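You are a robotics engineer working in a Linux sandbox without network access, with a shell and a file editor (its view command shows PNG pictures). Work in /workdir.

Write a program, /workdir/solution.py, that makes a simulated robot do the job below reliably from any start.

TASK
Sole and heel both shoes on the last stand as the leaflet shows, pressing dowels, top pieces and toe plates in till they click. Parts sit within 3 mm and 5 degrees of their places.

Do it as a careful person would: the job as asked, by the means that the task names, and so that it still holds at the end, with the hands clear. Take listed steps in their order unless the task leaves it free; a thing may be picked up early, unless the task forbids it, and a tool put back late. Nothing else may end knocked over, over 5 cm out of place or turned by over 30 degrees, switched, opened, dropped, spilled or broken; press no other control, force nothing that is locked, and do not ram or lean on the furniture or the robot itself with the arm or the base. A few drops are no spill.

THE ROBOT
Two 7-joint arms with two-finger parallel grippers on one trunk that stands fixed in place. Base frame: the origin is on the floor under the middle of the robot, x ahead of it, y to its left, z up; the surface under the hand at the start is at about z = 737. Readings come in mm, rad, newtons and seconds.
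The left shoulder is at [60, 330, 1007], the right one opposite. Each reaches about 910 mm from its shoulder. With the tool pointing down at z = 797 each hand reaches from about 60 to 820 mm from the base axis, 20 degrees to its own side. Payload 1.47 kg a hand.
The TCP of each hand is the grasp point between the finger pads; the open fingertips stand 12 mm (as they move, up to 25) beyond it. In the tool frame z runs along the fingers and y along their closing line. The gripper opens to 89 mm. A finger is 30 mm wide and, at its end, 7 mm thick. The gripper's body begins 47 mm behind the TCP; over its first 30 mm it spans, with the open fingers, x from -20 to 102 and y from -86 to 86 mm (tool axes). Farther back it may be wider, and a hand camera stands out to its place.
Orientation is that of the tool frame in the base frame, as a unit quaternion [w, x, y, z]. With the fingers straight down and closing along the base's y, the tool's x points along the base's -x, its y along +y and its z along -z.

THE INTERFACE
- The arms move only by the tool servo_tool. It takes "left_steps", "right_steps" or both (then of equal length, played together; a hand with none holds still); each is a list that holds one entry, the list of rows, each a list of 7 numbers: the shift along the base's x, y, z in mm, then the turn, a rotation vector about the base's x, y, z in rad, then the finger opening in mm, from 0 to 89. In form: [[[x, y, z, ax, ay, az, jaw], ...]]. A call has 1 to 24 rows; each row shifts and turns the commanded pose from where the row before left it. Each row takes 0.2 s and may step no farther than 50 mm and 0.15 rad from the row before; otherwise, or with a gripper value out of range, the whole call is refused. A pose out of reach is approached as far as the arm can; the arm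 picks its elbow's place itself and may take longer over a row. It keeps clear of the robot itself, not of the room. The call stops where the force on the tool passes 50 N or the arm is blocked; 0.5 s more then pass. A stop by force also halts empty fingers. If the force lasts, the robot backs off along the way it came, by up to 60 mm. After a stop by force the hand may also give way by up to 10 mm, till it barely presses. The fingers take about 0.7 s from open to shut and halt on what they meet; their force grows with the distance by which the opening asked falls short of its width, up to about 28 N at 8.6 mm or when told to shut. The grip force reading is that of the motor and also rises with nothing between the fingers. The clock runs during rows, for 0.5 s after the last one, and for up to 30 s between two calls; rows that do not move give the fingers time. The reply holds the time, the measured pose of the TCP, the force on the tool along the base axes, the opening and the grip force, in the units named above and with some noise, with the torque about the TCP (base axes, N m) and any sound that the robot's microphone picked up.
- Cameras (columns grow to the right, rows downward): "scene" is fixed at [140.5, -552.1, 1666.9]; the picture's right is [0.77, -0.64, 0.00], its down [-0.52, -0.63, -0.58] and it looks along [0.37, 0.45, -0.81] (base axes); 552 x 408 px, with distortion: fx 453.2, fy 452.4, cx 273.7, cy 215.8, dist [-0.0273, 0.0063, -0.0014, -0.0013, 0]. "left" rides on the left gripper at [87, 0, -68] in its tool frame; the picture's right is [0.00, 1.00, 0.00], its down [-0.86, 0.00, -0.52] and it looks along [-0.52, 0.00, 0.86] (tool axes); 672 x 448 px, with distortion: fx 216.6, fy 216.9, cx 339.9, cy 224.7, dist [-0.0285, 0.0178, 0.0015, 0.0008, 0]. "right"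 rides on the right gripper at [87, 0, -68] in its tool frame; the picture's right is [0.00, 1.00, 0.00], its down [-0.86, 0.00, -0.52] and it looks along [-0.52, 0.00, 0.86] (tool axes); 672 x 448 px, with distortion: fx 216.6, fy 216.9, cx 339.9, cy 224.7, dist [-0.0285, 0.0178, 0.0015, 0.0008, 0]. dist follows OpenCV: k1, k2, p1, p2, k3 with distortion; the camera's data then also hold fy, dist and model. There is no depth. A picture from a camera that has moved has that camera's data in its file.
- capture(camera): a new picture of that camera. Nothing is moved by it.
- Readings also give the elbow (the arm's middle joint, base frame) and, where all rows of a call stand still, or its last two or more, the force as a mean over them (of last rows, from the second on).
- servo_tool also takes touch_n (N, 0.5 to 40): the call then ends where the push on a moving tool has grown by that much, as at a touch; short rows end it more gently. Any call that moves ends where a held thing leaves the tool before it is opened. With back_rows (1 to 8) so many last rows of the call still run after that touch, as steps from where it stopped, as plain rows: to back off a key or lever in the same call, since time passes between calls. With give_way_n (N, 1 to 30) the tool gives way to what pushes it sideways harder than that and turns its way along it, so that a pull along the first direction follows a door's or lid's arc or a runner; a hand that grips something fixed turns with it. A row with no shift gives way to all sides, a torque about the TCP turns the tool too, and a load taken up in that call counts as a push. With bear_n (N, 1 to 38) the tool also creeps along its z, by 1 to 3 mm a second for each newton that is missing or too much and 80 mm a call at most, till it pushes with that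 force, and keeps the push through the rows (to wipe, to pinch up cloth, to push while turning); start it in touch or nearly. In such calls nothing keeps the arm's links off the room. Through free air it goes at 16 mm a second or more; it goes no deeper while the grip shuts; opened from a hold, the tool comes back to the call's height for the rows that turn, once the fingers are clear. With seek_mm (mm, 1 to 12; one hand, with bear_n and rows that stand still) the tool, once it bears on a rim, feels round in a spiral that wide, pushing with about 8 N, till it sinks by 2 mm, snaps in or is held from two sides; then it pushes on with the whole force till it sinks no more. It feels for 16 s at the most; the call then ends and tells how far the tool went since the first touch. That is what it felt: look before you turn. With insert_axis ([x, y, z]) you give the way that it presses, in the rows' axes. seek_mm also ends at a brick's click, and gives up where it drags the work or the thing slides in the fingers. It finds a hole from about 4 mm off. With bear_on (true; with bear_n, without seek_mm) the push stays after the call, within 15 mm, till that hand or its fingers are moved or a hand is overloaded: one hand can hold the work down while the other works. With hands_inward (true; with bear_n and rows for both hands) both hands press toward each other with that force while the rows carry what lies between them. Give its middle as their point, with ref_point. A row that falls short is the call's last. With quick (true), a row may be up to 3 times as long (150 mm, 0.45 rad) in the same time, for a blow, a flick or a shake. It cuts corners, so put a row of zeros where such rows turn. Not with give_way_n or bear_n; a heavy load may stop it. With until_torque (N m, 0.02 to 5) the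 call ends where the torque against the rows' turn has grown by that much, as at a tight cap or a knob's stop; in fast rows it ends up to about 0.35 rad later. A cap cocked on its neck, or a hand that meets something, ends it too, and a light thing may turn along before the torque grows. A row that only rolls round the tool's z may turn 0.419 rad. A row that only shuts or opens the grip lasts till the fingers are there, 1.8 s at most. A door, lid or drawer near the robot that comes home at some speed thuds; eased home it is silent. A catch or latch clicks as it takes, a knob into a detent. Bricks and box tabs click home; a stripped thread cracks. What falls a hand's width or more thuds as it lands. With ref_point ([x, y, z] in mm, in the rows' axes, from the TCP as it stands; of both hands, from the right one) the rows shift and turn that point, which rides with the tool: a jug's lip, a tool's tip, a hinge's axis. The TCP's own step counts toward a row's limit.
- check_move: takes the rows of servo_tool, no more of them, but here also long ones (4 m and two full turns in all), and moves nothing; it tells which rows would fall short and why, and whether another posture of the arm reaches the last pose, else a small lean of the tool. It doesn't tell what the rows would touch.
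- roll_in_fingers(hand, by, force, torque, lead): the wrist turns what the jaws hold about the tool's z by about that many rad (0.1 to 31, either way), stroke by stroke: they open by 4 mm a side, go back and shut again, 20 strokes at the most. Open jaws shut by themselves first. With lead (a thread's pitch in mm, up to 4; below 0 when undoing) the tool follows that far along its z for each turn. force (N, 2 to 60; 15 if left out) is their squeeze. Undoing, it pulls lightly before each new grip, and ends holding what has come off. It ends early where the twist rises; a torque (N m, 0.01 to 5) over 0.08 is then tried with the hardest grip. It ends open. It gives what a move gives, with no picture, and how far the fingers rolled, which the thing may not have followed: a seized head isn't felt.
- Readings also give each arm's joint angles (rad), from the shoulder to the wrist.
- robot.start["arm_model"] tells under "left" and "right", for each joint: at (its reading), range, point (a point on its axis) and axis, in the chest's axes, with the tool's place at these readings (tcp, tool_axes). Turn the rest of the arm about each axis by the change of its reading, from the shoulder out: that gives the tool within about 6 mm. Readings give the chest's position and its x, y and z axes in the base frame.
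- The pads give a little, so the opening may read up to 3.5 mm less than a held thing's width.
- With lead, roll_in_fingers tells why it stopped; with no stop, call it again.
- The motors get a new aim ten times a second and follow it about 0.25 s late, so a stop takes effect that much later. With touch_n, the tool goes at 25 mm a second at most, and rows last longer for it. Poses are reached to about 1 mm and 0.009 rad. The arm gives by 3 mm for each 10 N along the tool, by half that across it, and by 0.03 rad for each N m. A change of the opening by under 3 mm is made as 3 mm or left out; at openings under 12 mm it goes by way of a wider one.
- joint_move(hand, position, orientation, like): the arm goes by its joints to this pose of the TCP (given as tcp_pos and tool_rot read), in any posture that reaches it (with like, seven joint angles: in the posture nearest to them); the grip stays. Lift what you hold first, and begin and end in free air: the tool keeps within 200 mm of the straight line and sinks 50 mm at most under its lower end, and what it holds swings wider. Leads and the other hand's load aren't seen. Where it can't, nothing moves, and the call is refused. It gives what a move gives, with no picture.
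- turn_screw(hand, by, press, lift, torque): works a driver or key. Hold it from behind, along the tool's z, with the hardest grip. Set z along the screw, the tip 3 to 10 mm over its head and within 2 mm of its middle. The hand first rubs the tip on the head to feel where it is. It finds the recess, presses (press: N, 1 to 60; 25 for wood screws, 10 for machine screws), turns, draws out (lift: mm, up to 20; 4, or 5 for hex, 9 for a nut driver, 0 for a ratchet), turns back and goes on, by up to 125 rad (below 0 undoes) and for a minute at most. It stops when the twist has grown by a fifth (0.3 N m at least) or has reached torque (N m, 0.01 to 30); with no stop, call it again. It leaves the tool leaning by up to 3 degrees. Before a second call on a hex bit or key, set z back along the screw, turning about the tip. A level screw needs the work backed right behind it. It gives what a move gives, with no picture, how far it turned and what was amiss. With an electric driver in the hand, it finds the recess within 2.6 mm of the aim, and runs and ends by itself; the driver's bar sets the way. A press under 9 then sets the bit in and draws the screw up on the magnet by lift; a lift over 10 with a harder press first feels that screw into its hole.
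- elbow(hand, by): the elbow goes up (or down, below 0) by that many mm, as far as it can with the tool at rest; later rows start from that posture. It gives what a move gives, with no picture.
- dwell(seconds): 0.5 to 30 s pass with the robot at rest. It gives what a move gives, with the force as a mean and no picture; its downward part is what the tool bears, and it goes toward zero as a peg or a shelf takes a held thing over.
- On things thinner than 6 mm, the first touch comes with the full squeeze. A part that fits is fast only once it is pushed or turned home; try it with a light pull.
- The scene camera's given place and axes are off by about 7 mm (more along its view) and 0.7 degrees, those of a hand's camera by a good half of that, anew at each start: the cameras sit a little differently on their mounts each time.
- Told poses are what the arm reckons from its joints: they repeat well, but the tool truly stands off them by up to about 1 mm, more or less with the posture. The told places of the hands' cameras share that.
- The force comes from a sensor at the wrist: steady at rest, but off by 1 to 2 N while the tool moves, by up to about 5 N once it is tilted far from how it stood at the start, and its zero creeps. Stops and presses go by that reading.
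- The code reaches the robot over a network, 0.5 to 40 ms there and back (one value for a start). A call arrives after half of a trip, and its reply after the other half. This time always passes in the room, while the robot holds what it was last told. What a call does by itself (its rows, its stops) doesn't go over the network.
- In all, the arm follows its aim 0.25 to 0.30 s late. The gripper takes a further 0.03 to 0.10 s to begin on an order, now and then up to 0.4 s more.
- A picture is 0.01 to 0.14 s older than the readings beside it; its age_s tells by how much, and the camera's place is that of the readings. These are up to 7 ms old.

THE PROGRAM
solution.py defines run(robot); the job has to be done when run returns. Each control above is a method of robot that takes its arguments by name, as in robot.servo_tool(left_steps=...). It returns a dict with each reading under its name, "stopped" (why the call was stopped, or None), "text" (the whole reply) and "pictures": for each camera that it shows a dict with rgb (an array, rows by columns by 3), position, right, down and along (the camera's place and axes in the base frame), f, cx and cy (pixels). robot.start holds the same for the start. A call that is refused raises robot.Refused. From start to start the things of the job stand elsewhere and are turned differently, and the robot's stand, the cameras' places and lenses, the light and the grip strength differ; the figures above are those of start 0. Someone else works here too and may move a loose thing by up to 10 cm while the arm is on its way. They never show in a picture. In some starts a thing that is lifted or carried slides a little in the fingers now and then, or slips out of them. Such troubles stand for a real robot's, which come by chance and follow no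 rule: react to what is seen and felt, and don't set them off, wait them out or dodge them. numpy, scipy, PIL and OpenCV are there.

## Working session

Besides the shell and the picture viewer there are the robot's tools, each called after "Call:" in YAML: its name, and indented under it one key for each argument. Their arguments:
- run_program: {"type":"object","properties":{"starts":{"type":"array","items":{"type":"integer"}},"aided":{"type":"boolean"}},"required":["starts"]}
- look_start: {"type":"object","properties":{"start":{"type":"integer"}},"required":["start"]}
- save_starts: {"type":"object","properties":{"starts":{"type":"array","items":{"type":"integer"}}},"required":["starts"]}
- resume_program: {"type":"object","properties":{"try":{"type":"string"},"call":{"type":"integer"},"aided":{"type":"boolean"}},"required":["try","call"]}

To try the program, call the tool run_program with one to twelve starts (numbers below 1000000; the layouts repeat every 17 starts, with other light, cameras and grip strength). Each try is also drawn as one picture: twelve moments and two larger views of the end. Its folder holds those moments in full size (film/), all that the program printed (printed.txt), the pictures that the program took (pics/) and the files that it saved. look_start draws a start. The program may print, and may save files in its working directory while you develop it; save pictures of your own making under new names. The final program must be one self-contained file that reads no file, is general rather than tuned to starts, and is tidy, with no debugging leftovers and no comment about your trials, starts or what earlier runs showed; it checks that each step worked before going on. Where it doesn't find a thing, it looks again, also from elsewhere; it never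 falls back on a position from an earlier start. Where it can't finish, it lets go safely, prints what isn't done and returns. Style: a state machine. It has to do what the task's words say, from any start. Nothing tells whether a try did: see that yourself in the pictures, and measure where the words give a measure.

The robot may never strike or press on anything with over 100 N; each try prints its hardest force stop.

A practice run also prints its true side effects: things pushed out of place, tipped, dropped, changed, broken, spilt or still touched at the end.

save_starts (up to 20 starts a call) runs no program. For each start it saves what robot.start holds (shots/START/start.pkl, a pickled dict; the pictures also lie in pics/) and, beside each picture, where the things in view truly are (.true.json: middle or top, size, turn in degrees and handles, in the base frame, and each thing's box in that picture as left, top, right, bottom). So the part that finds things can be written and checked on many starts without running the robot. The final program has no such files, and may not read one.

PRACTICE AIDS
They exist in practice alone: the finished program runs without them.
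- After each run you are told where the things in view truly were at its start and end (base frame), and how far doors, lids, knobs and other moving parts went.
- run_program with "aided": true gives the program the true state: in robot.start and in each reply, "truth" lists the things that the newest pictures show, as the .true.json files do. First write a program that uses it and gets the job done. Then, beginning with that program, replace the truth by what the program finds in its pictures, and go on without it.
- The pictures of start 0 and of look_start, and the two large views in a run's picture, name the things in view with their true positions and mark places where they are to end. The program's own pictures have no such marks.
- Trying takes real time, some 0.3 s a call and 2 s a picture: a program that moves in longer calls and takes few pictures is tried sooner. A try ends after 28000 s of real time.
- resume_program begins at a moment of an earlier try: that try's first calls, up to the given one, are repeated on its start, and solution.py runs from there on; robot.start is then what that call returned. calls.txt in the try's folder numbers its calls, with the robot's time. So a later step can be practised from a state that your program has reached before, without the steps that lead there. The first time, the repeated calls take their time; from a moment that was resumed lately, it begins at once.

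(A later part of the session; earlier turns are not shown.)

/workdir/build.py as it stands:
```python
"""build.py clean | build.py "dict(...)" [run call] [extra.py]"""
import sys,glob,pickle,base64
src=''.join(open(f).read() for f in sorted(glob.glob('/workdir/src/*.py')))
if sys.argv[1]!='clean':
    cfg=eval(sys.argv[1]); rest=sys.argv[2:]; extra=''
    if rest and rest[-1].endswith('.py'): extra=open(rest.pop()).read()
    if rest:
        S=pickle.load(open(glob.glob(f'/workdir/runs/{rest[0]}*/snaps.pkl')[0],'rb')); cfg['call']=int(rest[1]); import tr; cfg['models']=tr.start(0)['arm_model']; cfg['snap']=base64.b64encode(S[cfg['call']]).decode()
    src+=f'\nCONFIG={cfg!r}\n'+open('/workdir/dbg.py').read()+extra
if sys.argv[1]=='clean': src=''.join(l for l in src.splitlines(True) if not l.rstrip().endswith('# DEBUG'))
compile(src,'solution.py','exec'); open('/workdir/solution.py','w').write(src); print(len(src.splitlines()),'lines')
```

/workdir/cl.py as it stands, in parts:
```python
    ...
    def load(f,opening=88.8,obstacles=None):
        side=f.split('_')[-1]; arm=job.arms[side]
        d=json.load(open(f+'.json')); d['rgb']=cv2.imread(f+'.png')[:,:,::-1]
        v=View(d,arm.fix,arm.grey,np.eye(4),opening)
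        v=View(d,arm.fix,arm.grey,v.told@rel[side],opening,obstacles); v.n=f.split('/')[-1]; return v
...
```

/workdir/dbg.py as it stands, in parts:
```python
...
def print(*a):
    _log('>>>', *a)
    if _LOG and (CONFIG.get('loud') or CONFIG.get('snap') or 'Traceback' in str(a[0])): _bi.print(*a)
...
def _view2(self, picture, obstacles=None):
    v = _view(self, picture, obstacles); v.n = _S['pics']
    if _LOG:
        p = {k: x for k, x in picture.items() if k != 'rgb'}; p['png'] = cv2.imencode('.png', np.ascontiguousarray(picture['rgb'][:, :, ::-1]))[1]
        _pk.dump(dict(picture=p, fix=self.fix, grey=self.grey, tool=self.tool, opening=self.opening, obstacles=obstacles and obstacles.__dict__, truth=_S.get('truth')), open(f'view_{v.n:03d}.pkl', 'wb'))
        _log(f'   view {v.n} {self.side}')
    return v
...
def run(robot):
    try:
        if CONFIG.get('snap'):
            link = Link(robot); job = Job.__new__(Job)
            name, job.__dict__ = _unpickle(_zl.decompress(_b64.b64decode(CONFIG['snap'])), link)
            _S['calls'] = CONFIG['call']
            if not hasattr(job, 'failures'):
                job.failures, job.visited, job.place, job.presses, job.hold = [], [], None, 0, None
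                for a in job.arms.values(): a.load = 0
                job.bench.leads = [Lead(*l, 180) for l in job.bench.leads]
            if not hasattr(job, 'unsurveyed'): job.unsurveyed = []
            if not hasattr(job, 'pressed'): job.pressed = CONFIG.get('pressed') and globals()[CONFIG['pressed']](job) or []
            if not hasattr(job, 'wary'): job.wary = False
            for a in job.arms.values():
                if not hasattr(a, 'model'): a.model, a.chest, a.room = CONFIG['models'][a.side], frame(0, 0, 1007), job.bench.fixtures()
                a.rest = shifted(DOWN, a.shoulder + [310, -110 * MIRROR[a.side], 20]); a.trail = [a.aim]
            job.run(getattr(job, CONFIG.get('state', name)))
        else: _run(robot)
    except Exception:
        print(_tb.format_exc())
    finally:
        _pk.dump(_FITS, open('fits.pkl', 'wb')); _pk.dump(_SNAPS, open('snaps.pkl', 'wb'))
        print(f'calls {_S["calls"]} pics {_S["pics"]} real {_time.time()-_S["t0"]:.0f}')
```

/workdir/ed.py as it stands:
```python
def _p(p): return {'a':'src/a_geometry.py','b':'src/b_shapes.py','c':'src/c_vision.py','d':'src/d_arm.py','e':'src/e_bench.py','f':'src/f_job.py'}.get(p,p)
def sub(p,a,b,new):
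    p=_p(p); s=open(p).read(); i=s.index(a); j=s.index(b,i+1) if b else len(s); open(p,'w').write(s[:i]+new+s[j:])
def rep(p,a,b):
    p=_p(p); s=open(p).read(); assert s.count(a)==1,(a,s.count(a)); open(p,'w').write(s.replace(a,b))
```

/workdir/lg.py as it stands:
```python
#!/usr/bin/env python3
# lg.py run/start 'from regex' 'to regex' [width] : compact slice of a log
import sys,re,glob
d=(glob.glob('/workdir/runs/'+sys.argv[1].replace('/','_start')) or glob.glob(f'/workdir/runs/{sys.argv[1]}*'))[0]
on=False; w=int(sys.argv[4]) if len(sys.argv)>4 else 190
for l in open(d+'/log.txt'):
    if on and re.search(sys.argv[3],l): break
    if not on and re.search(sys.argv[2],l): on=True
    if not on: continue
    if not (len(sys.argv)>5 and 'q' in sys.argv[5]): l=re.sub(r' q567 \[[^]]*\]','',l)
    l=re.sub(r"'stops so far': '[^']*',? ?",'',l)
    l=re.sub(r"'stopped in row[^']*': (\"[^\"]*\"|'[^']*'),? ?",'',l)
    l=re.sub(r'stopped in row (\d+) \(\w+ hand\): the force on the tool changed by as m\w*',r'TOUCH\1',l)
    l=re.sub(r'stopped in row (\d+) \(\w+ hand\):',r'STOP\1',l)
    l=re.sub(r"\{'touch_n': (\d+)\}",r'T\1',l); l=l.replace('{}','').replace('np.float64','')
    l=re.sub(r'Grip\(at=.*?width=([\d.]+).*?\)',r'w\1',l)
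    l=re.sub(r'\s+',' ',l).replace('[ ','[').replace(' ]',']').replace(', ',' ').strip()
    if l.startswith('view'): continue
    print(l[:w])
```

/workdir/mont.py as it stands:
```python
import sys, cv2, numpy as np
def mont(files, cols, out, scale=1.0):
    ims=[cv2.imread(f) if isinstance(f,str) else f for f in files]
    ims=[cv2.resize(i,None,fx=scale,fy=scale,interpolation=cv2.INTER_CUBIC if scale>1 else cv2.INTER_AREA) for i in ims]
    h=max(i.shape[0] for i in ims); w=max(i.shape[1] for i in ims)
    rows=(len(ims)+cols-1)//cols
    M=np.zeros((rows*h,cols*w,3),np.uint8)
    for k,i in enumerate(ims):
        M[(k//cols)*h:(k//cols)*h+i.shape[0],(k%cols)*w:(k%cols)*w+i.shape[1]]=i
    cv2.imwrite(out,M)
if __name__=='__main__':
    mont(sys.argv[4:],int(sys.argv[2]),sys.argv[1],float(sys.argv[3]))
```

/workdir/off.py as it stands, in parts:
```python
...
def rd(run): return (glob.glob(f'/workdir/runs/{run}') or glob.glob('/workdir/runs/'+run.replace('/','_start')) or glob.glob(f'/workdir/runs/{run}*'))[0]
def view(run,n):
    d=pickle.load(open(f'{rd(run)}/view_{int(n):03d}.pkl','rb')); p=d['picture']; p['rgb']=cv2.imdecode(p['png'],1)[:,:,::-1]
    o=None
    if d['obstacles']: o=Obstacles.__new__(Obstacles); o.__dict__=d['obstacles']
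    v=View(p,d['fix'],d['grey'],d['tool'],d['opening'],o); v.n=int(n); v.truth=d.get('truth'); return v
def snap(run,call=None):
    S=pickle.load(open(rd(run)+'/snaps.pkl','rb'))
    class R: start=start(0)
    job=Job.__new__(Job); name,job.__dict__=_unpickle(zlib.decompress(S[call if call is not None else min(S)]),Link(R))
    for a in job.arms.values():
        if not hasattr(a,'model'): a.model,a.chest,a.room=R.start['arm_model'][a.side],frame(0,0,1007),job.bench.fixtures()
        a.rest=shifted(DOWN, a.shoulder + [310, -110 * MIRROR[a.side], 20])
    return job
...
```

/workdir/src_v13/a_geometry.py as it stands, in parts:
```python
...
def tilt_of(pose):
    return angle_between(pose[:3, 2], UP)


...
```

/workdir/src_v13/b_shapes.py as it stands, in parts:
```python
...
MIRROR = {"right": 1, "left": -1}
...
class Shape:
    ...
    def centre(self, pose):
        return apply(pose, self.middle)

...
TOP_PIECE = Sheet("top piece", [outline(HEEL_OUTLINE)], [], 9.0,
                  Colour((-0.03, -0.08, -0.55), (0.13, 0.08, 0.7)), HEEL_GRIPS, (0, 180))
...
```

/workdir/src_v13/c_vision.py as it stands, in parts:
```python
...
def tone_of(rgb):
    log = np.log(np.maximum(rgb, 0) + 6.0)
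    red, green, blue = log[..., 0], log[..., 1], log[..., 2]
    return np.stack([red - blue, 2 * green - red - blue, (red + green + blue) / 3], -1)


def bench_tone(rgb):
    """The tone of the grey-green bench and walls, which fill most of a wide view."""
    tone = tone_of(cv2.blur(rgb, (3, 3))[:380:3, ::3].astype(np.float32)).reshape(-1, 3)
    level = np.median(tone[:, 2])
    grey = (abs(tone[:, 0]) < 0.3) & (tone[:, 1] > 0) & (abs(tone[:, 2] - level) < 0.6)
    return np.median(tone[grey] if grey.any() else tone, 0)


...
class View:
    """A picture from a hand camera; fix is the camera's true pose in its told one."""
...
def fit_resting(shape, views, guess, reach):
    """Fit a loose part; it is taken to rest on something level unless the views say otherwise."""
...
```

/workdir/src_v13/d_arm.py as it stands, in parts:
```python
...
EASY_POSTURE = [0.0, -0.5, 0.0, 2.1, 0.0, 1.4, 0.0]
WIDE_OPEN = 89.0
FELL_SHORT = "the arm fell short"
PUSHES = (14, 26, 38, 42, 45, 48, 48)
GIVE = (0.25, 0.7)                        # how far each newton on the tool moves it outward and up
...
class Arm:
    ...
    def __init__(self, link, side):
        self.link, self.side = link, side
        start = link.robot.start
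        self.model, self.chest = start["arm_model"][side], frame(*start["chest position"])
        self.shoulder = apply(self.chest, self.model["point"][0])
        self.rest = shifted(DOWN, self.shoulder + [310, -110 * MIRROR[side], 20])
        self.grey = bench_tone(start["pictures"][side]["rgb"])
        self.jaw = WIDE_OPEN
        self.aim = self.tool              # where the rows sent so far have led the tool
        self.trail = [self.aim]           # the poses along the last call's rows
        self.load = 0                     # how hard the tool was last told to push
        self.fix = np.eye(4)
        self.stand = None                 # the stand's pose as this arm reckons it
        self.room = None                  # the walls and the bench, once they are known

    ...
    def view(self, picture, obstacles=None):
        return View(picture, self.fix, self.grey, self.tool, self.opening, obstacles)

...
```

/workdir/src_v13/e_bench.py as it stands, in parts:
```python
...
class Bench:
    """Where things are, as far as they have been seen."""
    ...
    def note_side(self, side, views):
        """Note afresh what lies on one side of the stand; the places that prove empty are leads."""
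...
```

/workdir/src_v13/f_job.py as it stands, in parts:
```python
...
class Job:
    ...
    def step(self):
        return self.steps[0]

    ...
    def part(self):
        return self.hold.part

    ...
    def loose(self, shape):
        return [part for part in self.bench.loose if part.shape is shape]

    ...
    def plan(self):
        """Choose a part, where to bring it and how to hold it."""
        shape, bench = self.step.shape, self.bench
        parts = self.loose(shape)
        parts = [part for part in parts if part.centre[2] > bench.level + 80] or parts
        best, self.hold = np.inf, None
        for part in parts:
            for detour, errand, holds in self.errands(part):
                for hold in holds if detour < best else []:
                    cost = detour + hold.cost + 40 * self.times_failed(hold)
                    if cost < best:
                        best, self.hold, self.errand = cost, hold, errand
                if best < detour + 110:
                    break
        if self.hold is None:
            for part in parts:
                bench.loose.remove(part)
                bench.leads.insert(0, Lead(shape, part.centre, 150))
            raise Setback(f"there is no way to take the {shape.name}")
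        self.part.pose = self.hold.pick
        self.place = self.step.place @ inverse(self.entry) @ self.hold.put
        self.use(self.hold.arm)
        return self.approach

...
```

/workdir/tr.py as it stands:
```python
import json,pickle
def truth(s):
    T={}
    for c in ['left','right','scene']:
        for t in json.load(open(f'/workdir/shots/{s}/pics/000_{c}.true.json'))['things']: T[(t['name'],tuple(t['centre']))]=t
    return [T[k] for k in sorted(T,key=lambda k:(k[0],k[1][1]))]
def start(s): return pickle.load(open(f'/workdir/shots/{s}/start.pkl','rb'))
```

```bash
cd /workdir && cat > e8.py <<'EOF'
from ed import *
rep('d','''        self.grey = bench_tone(start["pictures"][side]["rgb"])
''','''        rgb = start["pictures"][side]["rgb"]
        self.gain = max(USUAL_BRIGHTNESS / np.exp(bench_tone(rgb)[2]), 1.0)
        self.grey = bench_tone(self.gain * rgb)
''')
rep('d','''        return View(picture, self.fix, self.grey,''','''        picture = {**picture, "rgb": self.gain * picture["rgb"]}
        return View(picture, self.fix, self.grey,''')
rep('d','''WIDE_OPEN = 89.0
''','''WIDE_OPEN = 89.0
USUAL_BRIGHTNESS = 86.0                   # of the bench; a dimmer camera's pictures are brought up to it
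''')
rep('f','''        """Choose a part, where to bring it and how to hold it."""
        shape, bench = self.step.shape, self.bench
        parts = self.loose(shape)
        parts = [part for part in parts if part.centre[2] > bench.level + 80] or parts
''','''        """Choose a part, from off the shoes or else from this shoe's side, where to bring it and how to hold it."""
        side, shape, bench = self.step.side, self.step.shape, self.bench
        parts = sorted(self.loose(shape), key=lambda part: MIRROR[side] * part.centre @ bench.stand[:3, 1])
        own = len(parts) - sum(step.shape is shape and step.side != side for step in self.steps)
        parts = [part for part in parts if part.centre[2] > bench.level + 80] or parts[:max(own, 1)]
''')
EOF
python3 e8.py
sed -i "s/fix=self.fix, grey=self.grey,/fix=self.fix, grey=self.grey, gain=self.gain,/; s/                a.rest = shifted(DOWN, a.shoulder + \[310, -110 \* MIRROR\[a.side\], 20\]); a.trail = \[a.aim\]/                a.rest = shifted(DOWN, a.shoulder + [310, -110 * MIRROR[a.side], 20]); a.trail = [a.aim]; a.gain = getattr(a, 'gain', 1.0)/" dbg.py
python3 - <<'EOF'
s=open('/workdir/off.py').read()
s=s.replace("def view(run,n):","def view(run,n,usual=None):").replace("    o=None\n","""    o=None; p['rgb']=p['rgb']*d.get('gain',1.0)
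    if usual:
        a,b,c=d['grey']; g=max(usual/np.exp(c),1); p['rgb']=p['rgb']*g; d['grey']=tone_of(g*(np.exp([c-b/6+a/2,c+b/3,c-b/6-a/2])-6)).astype(np.float32)
""")
open('/workdir/off.py','w').write(s)
EOF
grep -c gain dbg.py
cat > t96.py <<'EOF'
from off import *
ST['quiet']=1
for run in ('066_start101','066_start102','053_start65'):
    F=pickle.load(open(rd(run)+'/fits.pkl','rb'))
    job=snap(run); b=job.bench
    for usual in (None,86,100,115):
        V=[view(run,n,usual) for n in (7,8)]
        B=Bench(b.stand)
        import io,contextlib
        with contextlib.redirect_stdout(io.StringIO()): B.note_side('left',V)
        say(run,usual,[(p.shape.name[:4],round(p.q[0],2)) for p in B.loose],list(B.mats))
        if run.endswith('101'):
            pose=[p for k,ns,p in F if ns==[199,200]][-1]
            V=[view(run,n,usual) for n in (199,200)]
            say('    close',round(rawfit(TOP_PIECE,V[:1],pose,[5,5,2,1,1,8],5).quality,2),round(fit_resting(TOP_PIECE,V,pose,3).quality,2), round(tilt_of(fit_resting(TOP_PIECE,V,pose,3).pose)))
EOF
python3 t96.py 2>&1 | sed 's/np.float64//g'
```

```text
2
066_start101 None [('sole', (0.93)), ('dark', (0.95)), ('dark', (0.93)), ('pale', (0.96)), ('cork', (0.98)), ('shan', (0.86)), ('dowe', (1.1)), ('dowe', (1.08))] ['left']
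    close 0.7 0.54 0
066_start101 86 [('sole', (0.93)), ('top ', (0.85)), ('dark', (0.95)), ('dark', (0.94)), ('pale', (0.96)), ('cork', (0.98)), ('shan', (0.92)), ('toe ', (0.93)), ('dowe', (1.09)), ('dowe', (1.09))] ['left']
    close 0.88 0.79 0
066_start101 100 [('sole', (0.93)), ('top ', (0.86)), ('dark', (0.95)), ('dark', (0.94)), ('pale', (0.96)), ('cork', (0.98)), ('shan', (0.92)), ('toe ', (0.94)), ('dowe', (1.09)), ('dowe', (1.09))] ['left']
    close 0.87 0.8 0
066_start101 115 [('sole', (0.93)), ('top ', (0.87)), ('dark', (0.95)), ('dark', (0.94)), ('pale', (0.96)), ('cork', (0.98)), ('shan', (0.92)), ('toe ', (0.95)), ('dowe', (1.09)), ('dowe', (1.09))] ['left']
    close 0.87 0.81 0
066_start102 None [('sole', (0.96)), ('top ', (0.82)), ('dark', (0.98)), ('dark', (0.97)), ('pale', (0.98)), ('cork', (0.98)), ('shan', (0.93)), ('toe ', (1.03)), ('dowe', (1.07)), ('dowe', (1.05))] ['left']
066_start102 86 [('sole', (0.96)), ('top ', (0.88)), ('dark', (0.98)), ('dark', (0.97)), ('pale', (0.98)), ('cork', (0.98)), ('shan', (0.95)), ('toe ', (1.03)), ('dowe', (1.07)), ('dowe', (1.05))] ['left']
066_start102 100 [('sole', (0.96)), ('top ', (0.88)), ('dark', (0.98)), ('dark', (0.97)), ('pale', (0.98)), ('cork', (0.98)), ('shan', (0.96)), ('toe ', (1.03)), ('dowe', (1.08)), ('dowe', (1.06))] ['left']
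066_start102 115 [('sole', (0.96)), ('top ', (0.88)), ('dark', (0.98)), ('dark', (0.97)), ('pale', (0.98)), ('cork', (0.98)), ('shan', (0.96)), ('toe ', (1.02)), ('dowe', (1.08)), ('dowe', (1.06))] ['left']
053_start65 None [('sole', (0.99)), ('top ', (0.87)), ('dark', (0.97)), ('dark', (0.97)), ('pale', (0.98)), ('cork', (0.98)), ('shan', (0.92)), ('toe ', (0.8)), ('dowe', (1.09)), ('dowe', (1.04))] ['left']
053_start65 86 [('sole', (0.99)), ('top ', (0.87)), ('dark', (0.97)), ('dark', (0.97)), ('pale', (0.98)), ('cork', (0.98)), ('shan', (0.93)), ('toe ', (0.81)), ('dowe', (1.09)), ('dowe', (1.04))] ['left']
053_start65 100 [('sole', (0.99)), ('top ', (0.9)), ('dark', (0.97)), ('dark', (0.97)), ('pale', (0.98)), ('cork', (0.98)), ('shan', (0.96)), ('toe ', (0.81)), ('dowe', (1.09)), ('dowe', (1.05))] ['left']
053_start65 115 [('sole', (0.99)), ('top ', (0.91)), ('dark', (0.97)), ('dark', (0.97)), ('pale', (0.98)), ('cork', (0.98)), ('shan', (0.96)), ('toe ', (0.82)), ('dowe', (1.09)), ('dowe', (1.05))] ['left']
```

```bash
cd /workdir && sed -i 's/USUAL_BRIGHTNESS = 86.0/USUAL_BRIGHTNESS = 90.0/' src/d_arm.py && ./lg.py 066_start105 '== plan \[19\]' '== finish' 175 | grep ">>>\|^plan\|locate toe.*yaw\|fit toe" | grep -v "HOLD\|tight" | head -40; echo; ./lg.py 066_start110 '== plan \[8\]' '== next_step \[9\]' 175 | grep -v "fit mat\|== find\|== rec\|locate [^s]\|HOLD" | grep -B14 -A1 "Setback"
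```

```text
plan left cost 83 w20.9 (False 180 24 0) pick [621.72 143.43 784.53] yaw 96.4 tilt 156.0 put [603.73 101.56 922.02] yaw 96.8 tilt 156.0
fit toe plate v[88] q0.91 s1.00 [620.23 142.99 760.98] yaw 5.6 tilt 0.2 d [-0.55 0.1 -0.36] [-0.1 0.22 -0.77]
fit toe plate v[88 89] q0.47 s1.00 [620. 142.32 760.35] yaw 6.0 tilt 1.3 d [-0.26 -0.69 -0.65] [-0.48 0.9 0.31]
fit toe plate v[88 89] q0.47 s1.00 [620.08 142.49 760.58] yaw 5.4 tilt 0.0 d [0.12 0.18 0.25] [-0.01 0.01 -0.51]
>>> Setback: the toe plate is not where it was
locate toe plate v[90 91] 0.6s [566.49 103.73 742.33] yaw -173.1 tilt 180.0
>>> Setback: there is no way to take the toe plate
locate toe plate v[92 93] 0.7s [567.74 104.6 746.14] yaw -169.1 tilt 180.0
plan left cost 159 w5.0 (True 0 48 0) pick [566.31 112. 780.96] yaw 100.9 tilt 132.0 put [550.2 82.9 931.37] yaw -83.4 tilt 132.0
fit toe plate v[94] q0.81 s1.00 [567.64 104.73 744.97] yaw -169.1 tilt 179.9 d [-0.09 0.13 -1.17] [0.05 0.04 0.05]
fit toe plate v[94 95] q0.79 s1.00 [567.48 104.93 744.93] yaw -169.3 tilt 180.0 d [-0.17 0.2 -0.04] [-0.1 -0.03 -0.21]
fit toe plate v[94 95] q0.79 s1.00 [567.47 104.94 744.93] yaw -169.3 tilt 180.0 d [-0. 0.01 -0.] [-0. 0. 0.]
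locate toe plate v[96 97] 2.0s [549.68 89.22 889.24] yaw 7.0 tilt 180.0
plan left cost 143 w40.0 (True 180 40 0) pick [540.03 88.04 915.4] yaw -173.0 tilt 140.0 put [548.1 75.92 911.3] yaw 66.6 tilt 115.0
fit toe plate v[98] q0.71 s1.00 [558.37 89.78 887.78] yaw 6.8 tilt 177.5 d [8.78 0.56 -1.51] [-0. 2.49 -0.18]
fit toe plate v[98 99] q0.75 s1.00 [557.16 89.53 888.72] yaw 7.0 tilt 170.8 d [-0.99 -0.22 0.79] [-0.89 6.63 0.18]
fit toe plate v[98 99] q0.58 s0.78 [561.42 89.95 886.46] yaw 6.6 tilt 179.9 d [3.95 0.38 -2.06] [0.05 0.06 -0.34]
>>> Setback: the toe plate is not where it was
locate toe plate v[100 101] 2.2s [549.78 89.33 890.18] yaw 6.4 tilt 180.0
plan left cost 151 w40.0 (True 0 -48 0) pick [537.51 87.95 915.51] yaw 6.4 tilt 132.0 put [424.69 84.16 926.06] yaw 36.6 tilt 123.0
fit toe plate v[102] q0.95 s1.00 [549.85 89.52 889.11] yaw 6.1 tilt 179.8 d [0.07 0.2 -1.07] [-0.22 -0.02 -0.26]
fit toe plate v[102 103] q0.98 s1.00 [550.04 89.18 889.27] yaw 6.0 tilt 179.5 d [0.18 -0.33 0.16] [-0.29 -0.12 -0.17]
fit toe plate v[102 103] q0.98 s1.00 [550.04 89.21 889.2] yaw 6.1 tilt 180.0 d [0.01 0.01 -0.07] [-0.01 -0. 0.12]
locate toe plate v[104 105] 1.0s [407.11 70.24 911.75] yaw -151.4 tilt 49.0
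plan left cost 86 w40.0 (False 0 -8 0) pick [399.05 63.05 929.88] yaw -150.1 tilt 139.0 put [596.23 99.98 918.57] yaw 6.6 tilt 172.0
fit toe plate v[106] q0.93 s1.00 [409.21 70.14 911.25] yaw -150.4 tilt 48.9 d [2.05 -0.05 -0.5] [0.7 0.62 2.08]
fit toe plate v[106 107] q0.92 s1.00 [406.52 69.76 913.66] yaw -148.7 tilt 40.4 d [-2.94 -0.57 2.31] [-5.19 6.75 0.6]
fit toe plate v[106 107] q0.86 s1.00 [407.16 69.83 912.58] yaw -149.5 tilt 49.0 d [0.87 0.28 -0.98] [-0.14 -0.12 0.71]
fit toe plate v[108] q0.84 s0.75 [602.71 99.65 919.25] yaw 7.0 tilt 0.4 d [0.23 0.01 -0.18] [-0.01 -0.02 0.58]
fit toe plate v[108] q0.86 s0.75 [602.47 99.59 918.74] yaw 7.0 tilt 0.4 d [-0.01 -0.04 0.31] [0.04 0.1 0.62]
fit toe plate v[108] q0.84 s0.75 [602.45 99.58 918.69] yaw 7.0 tilt 0.5 d [-0.04 -0.05 2.26] [0.04 0.13 0.62]
fit toe plate v[108] q0.84 s0.75 [602.42 99.58 918.64] yaw 7.0 tilt 0.5 d [-0.06 -0.05 4.2] [0.03 0.18 0.62]
fit toe plate v[108] q0.85 s0.75 [602.6 99.5 918.96] yaw 7.6 tilt 0.3 d [0.14 -0.12 -0.46] [0.01 -0.42 1.13]
fit toe plate v[108] q0.83 s0.77 [601.39 99.45 917.02] yaw 7.4 tilt 2.5 d [-1.56 -0.21 0.53] [-0.17 2.16 0.94]
fit toe plate v[108] q0.84 s0.75 [601.55 99.47 917.29] yaw 7.3 tilt 2.1 d [3.68 0.38 0.46] [-0.08 1.74 0.92]
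fit toe plate v[108] q0.86 s0.75 [602.07 99.49 918.09] yaw 7.4 tilt 1.2 d [-5.62 -0.72 -0.02] [-0.06 0.87 1.01]
>>> short toe plate 2.1
fit toe plate v[109 110] q0.91 s1.00 [602.64 100.46 894.34] yaw 4.7 tilt 0.0 d [-0.18 -0.32 0.79] [-0.01 0.01 -1.91]
fit toe plate v[109 110] q0.91 s1.00 [602.64 100.46 894.34] yaw 4.7 tilt 0.0 d [-0.18 -0.05 0.8] [-0.01 0.01 13.05]
fit toe plate v[109 110] q0.92 s1.00 [602.66 100.44 894.21] yaw 4.7 tilt 0.0 d [-0.11 -0.6 0.66] [-0.02 0. -16.88]

fit sole v[49] q0.34 s0.89 [500.34 129.47 914.31] yaw 4.8 tilt 1.3 d [-0.04 0.13 2.6] [0.26 -1.23 -0.95]
fit sole v[49] q0.40 s0.90 [500.78 129.59 909.13] yaw 4.8 tilt 2.6 d [0.21 0.22 1.68] [0.51 -2.48 -0.95]
fit sole v[49] q0.95 s0.90 [500.7 132.99 909.95] yaw 3.8 tilt 3.3 d [0.22 1.68 -1.93] [1.83 -2.7 -1.95]
fit sole v[49] q0.95 s0.90 [500.71 132.99 909.93] yaw 3.8 tilt 3.3 d [-0.23 1.99 0.98] [1.83 -2.69 -1.95]
fit sole v[49] q0.95 s0.90 [500.7 132.99 909.93] yaw 3.8 tilt 3.3 d [4.83 2.49 0.71] [1.83 -2.69 -1.95]
fit sole v[49] q0.95 s0.90 [500.71 132.99 909.94] yaw 3.8 tilt 3.3 d [-4.99 1.29 -0.69] [1.83 -2.69 -1.95]
>>> slid [0.22 1.68 -1.93] [1.2 2.61 2.48]
fit shoes v[49] q0.00 s0.00 [500.12 128.18 868.94] yaw 5.5 tilt 0.0 d [0. 0. 0.] [0. 0. -0.]
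== insert [8] sole left call 287 real 619
#288 t611 l 5 [0.48 -0.4 -12.57] j65 T6 -> [621.4 141.0 926.9] F [0.7 -0.1 -0.1] o 76.3 g 26.3 E-3/10/505
#289 t612 l 3 [-0.3 -0.05 0.24] j65 T6 -> [621.1 141.0 927.3] F [0.6 0.0 -0.4] o 76.3 g 25.7 E-3/10/505
#290 t613 l 8 [0. 0. -7.5] j65 T4 -> [620.9 141.0 925.2] F [0.9 -0.2 0.7] o 65.9 g 0.1 E-3/10/505 STOP2 the held thing left the tool; the comman
>>> short sole 27.4
#291 t614 l 5 [0. 0. 37.] j65 -> [620.4 141.4 962.1] F [0.5 0.0 0.5] o 65.9 g 0.0 E-2/8/516
>>> Setback: the sole does not go in
#292 t616 l 7 [0. 0. 0.] j85 -> [620.4 141.3 962.1] F [0.6 0.1 0.5] o 85.3 g 0.1 E-2/8/516
--
== plan [9] sole right call 317 real 673
#318 t664 l 24 [-181.9 309.6 111.8] j36 -> [369.3 440.1 1026.8] F [0.8 -0.1 -0.1] o 36.0 g 0.1 E-8/38/366
#319 t664 l 2 [0. 0. 0.] j36 -> [369.6 439.9 1026.9] F [0.9 -0.1 0.0] o 36.0 g 0.0 E-8/38/366
== approach [9] sole right call 319 real 679
plan right cost 66 w54.5 (False 0 8 0) pick [599.77 -133.58 790.01] yaw -2.1 tilt 176.6 put [575.51 17.58 901.48] yaw 5.5 tilt 176.5
#320 t669 r 21 [178.73 254.43 -185.42] j62 -> [548.6 -186.8 841.9] F [-0.8 -0.3 0.1] o 61.9 g 0.0 E-0/0/427
fit sole v[56] q0.95 s0.62 [534.79 -134.09 767.24] yaw -2.0 tilt 0.8 d [-0.41 0.07 -1.71] [-0.65 0.28 0.12]
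#322 t672 r 7 [49.75 53.7 -33.9] j62 -> [598.4 -134.1 808.0] F [-0.5 -0.7 0.2] o 61.9 g 0.0 E-0/1/487
fit sole v[56 57] q0.97 s0.70 [534.52 -133.98 767.66] yaw -2.2 tilt 1.3 d [-0.3 -0.24 0.81] [-0.54 -0.2 -0.22]
fit sole v[56 57] q0.94 s0.70 [534.55 -134.17 767.76] yaw -2.2 tilt 0.1 d [0.03 -0.18 0.09] [-0.09 0.07 0.07]
== grasp [9] sole right call 323 real 684
#324 t673 r 6 [0.71 0.37 -18.93] j62 T5 -> [599.3 -133.6 788.8] F [-0.4 -0.5 0.3] o 61.9 g 0.1 E0/1/487
#325 t675 r 7 [0. 0. 0.] j42 -> [599.4 -133.6 789.1] F [-0.4 -0.3 0.4] o 54.7 g 27.3 E0/1/487
#326 t677 r 5 [0.31 -0.27 30.02] j42 -> [599.6 -133.6 819.1] F [-0.4 -0.6 -0.3] o 43.9 g 0.1 E-0/0/489 STOP5 the held thing left the tool; the comma
>>> Setback: the grip has missed
#327 t679 r 7 [0. 0. 0.] j62 -> [599.7 -133.6 819.5] F [0.0 -0.5 0.1] o 62.3 g 0.1 E-0/0/490
```

View /workdir/runs/066_start105/film.png

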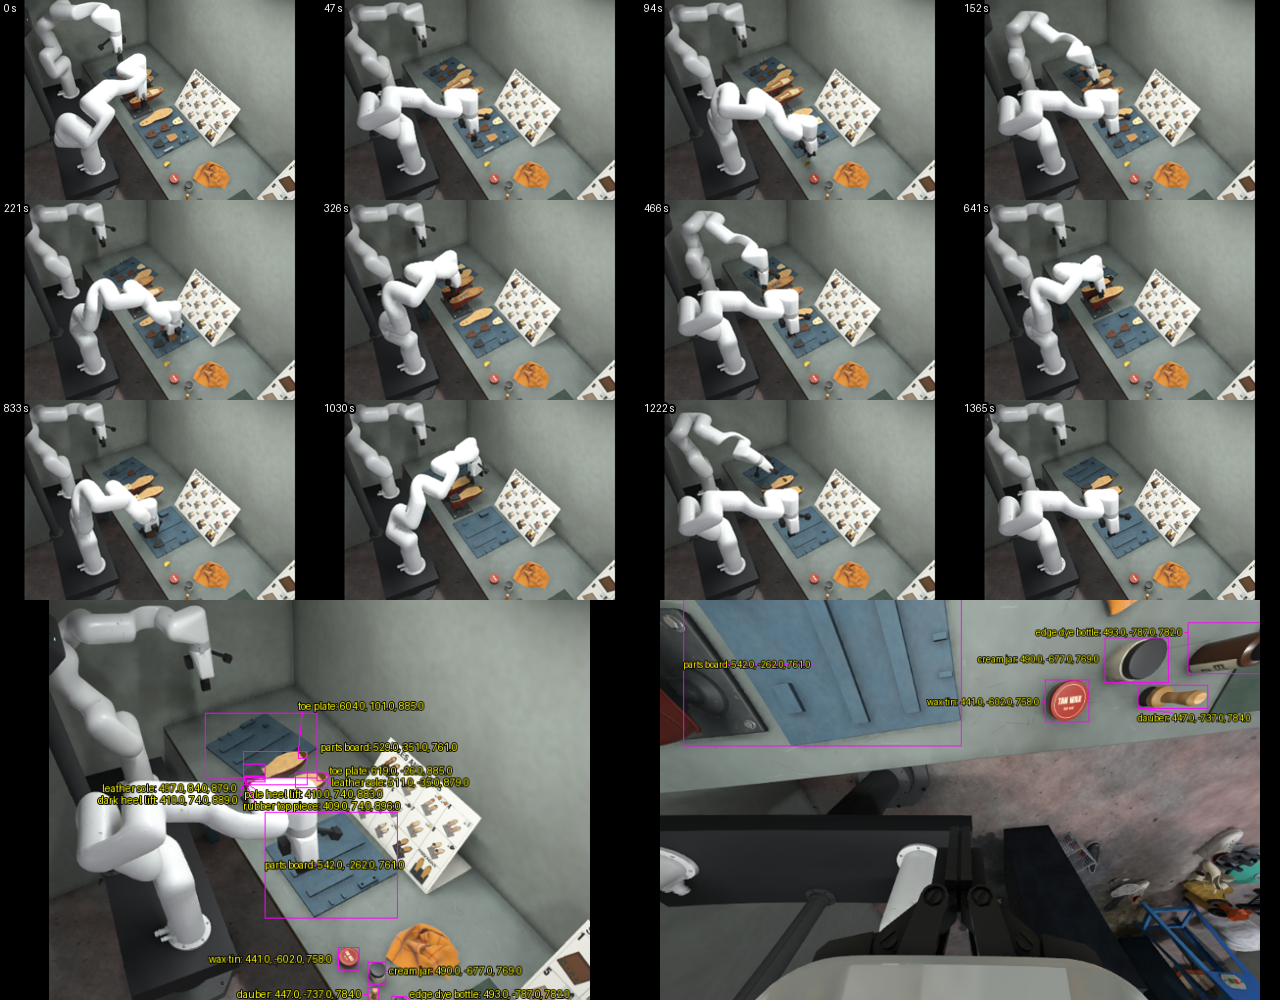

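```bash
cd /workdir && ./lg.py 066_start105 '== approach \[19\]' '== recover' 200 | head -9;  ./lg.py 066_start107 '== approach \[18\]' '== grasp' 200 | grep -v "fit mat\|== \|^#" | head -14; ./lg.py 066_start109 '== approach \[19\]' '== grasp' 200 | grep -v "fit mat\|== \|^#" | head -8; python3 off.py 3 0.9 066_start105:88 066_start105:89 066_start105:90; python3 - <<'EOF'
import glob,re
from collections import Counter
C=Counter()
for f in sorted(glob.glob('runs/05[136]_*/log.txt')+glob.glob('runs/066_*/log.txt')+glob.glob('runs/043_*/log.txt')+glob.glob('runs/03[49]_*/log.txt')):
    L=open(f).read(); n=int(f.split('start')[1].split('/')[0])
    ms=re.findall(r'Setback: the (.*) is not where it was',L)
    if ms: print(n,n%17,ms[:3],end='; ')
EOF
```

```text
== approach [19] toe plate left call 520 real 1093
plan left cost 83 w20.9 (False 180 24 0) pick [621.72 143.43 784.53] yaw 96.4 tilt 156.0 put [603.73 101.56 922.02] yaw 96.8 tilt 156.0
#521 t1065 l 23 [303.61 -262.85 -179.03] j34 -> [673.3 178.3 849.9] F [-0.7 -0.4 0.1] o 34.0 g 0.2 E1/4/536
fit toe plate v[88] q0.91 s1.00 [620.23 142.99 760.98] yaw 5.6 tilt 0.2 d [-0.55 0.1 -0.36] [-0.1 0.22 -0.77]
#523 t1067 l 7 [-52.75 -26.61 -47.47] j34 -> [620.0 152.0 802.4] F [-0.7 -0.3 0.1] o 34.0 g 0.0 E0/1/488
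fit toe plate v[88 89] q0.47 s1.00 [620. 142.32 760.35] yaw 6.0 tilt 1.3 d [-0.26 -0.69 -0.65] [-0.48 0.9 0.31]
fit toe plate v[88 89] q0.47 s1.00 [620.08 142.49 760.58] yaw 5.4 tilt 0.0 d [0.12 0.18 0.25] [-0.01 0.01 -0.51]
>>> Setback: the toe plate is not where it was
plan right cost 81 w20.9 (False 180 0 0) pick [543.6 -504.69 776.88] yaw -121.9 tilt 180.0 put [665.36 -83.03 913.01] yaw 89.8 tilt 180.0
fit toe plate v[105] q0.94 s1.00 [544.95 -504.53 755.33] yaw 147.8 tilt 0.5 d [0.48 0.69 -2.26] [0.06 0.54 -0.3]
fit toe plate v[105 106] q0.49 s1.00 [545.64 -504.53 754.61] yaw 147.0 tilt 7.2 d [0.49 0.1 -0.59] [2.42 6.24 -0.76]
fit toe plate v[105 106] q0.47 s1.00 [545.99 -504.43 752.92] yaw 147.9 tilt 0.0 d [0.57 -0.01 -1.83] [0. 0.01 0.85]
>>> Setback: the toe plate is not where it was
locate toe plate v[107 108] 3.3s
locate toe plate v[109 110] 6.6s
locate toe plate v[111 112] 0.0s
locate toe plate v[113 114] 15.6s [596.59 -514.2 749.7] yaw 150.6 tilt 53.1
plan left cost 159 w20.9 (False 0 -56 0) pick [525.54 96.48 787.78] yaw -117.5 tilt 124.0 put [665.39 -72.51 914.3] yaw -90.2 tilt 124.0
>>> HOLD l 159 21 (0 0 -56 0)
fit toe plate v[115] q0.87 s1.00 [519.68 88.4 767.19] yaw -27.2 tilt 0.1 d [-0.12 0.78 -0.01] [-0.04 0.16 0.33]
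>>> tight
fit toe plate v[115 116] q0.93 s1.00 [519.95 88.06 767.49] yaw -27.4 tilt 0.5 d [0.26 -0.33 0.29] [0.52 0.02 -0.24]
plan left cost 82 w20.9 (False 0 0 0) pick [493.36 521.08 784.21] yaw -0.1 tilt 180.0 put [562.83 82.15 922.22] yaw -87.3 tilt 180.0
fit toe plate v[92] q0.89 s1.00 [492.55 519.75 764.84] yaw 89.4 tilt 0.2 d [-0.79 -0.33 -0.1] [-0.03 -0.17 -0.54]
fit toe plate v[92 93] q0.47 s1.00 [492.61 519.51 765.52] yaw 88.8 tilt 2.1 d [0.14 -0.26 0.67] [-0.67 -1.84 -0.6]
fit toe plate v[92 93] q0.46 s1.00 [492.53 519.75 764.81] yaw 89.6 tilt 0.0 d [-0.16 0.27 -0.7] [-0. -0. 0.81]
>>> Setback: the toe plate is not where it was
locate toe plate v[94 95] 4.9s [471.54 570.25 748.77] yaw -116.4 tilt 180.0
plan left cost 111 w5.0 (True 180 0 0) pick [471.54 570.25 780.69] yaw -26.4 tilt 180.0 put [512.9 80.96 933.45] yaw 2.6 tilt 180.0
>>> HOLD l 111 5 (1 180 0 0) via set down
28 11 ['shank', 'dowel']; 31 14 ['toe plate']; 26 9 ['shank']; 34 0 ['toe plate']; 40 6 ['toe plate']; 38 4 ['toe plate', 'toe plate']; 42 8 ['pale lift']; 52 1 ['toe plate']; 55 4 ['toe plate']; 56 5 ['dowel']; 62 11 ['toe plate', 'toe plate']; 65 14 ['toe plate']; 68 0 ['dark lift', 'pale lift']; 71 3 ['dowel']; 78 10 ['toe plate']; 91 6 ['toe plate']; 101 16 ['top piece']; 105 3 ['toe plate', 'toe plate']; 107 5 ['toe plate']; 109 7 ['toe plate']; 
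```

View /workdir/v/a.png

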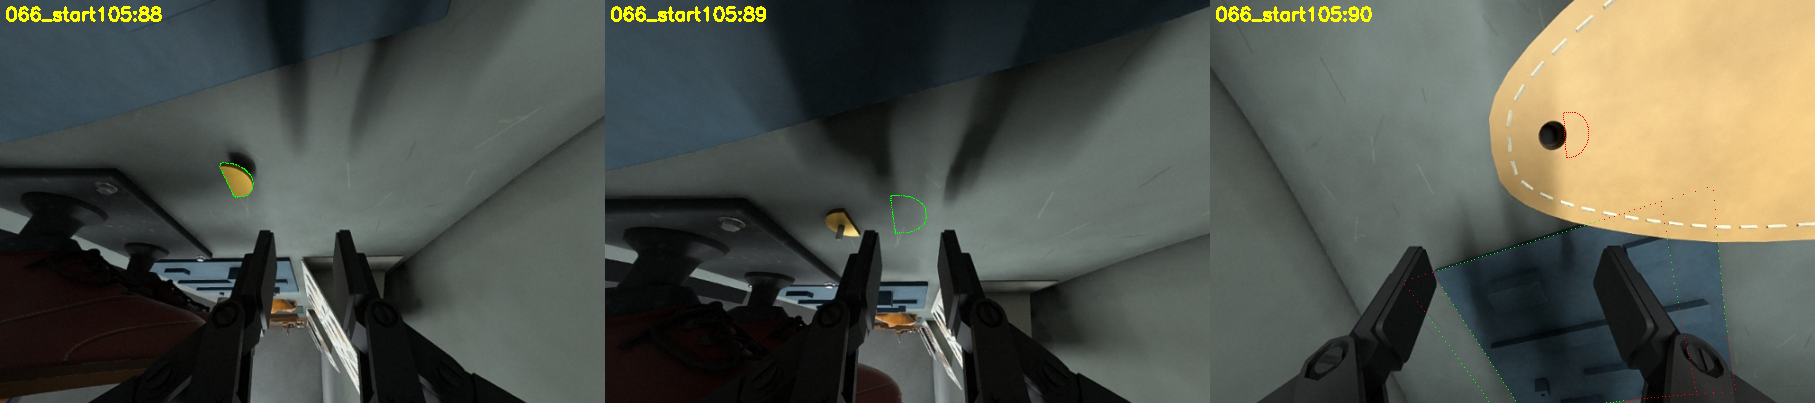

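```bash
cd /workdir && cp -r src src_v14 && python3 build.py "dict(cap=1300)"
```

```text
2450 lines
```

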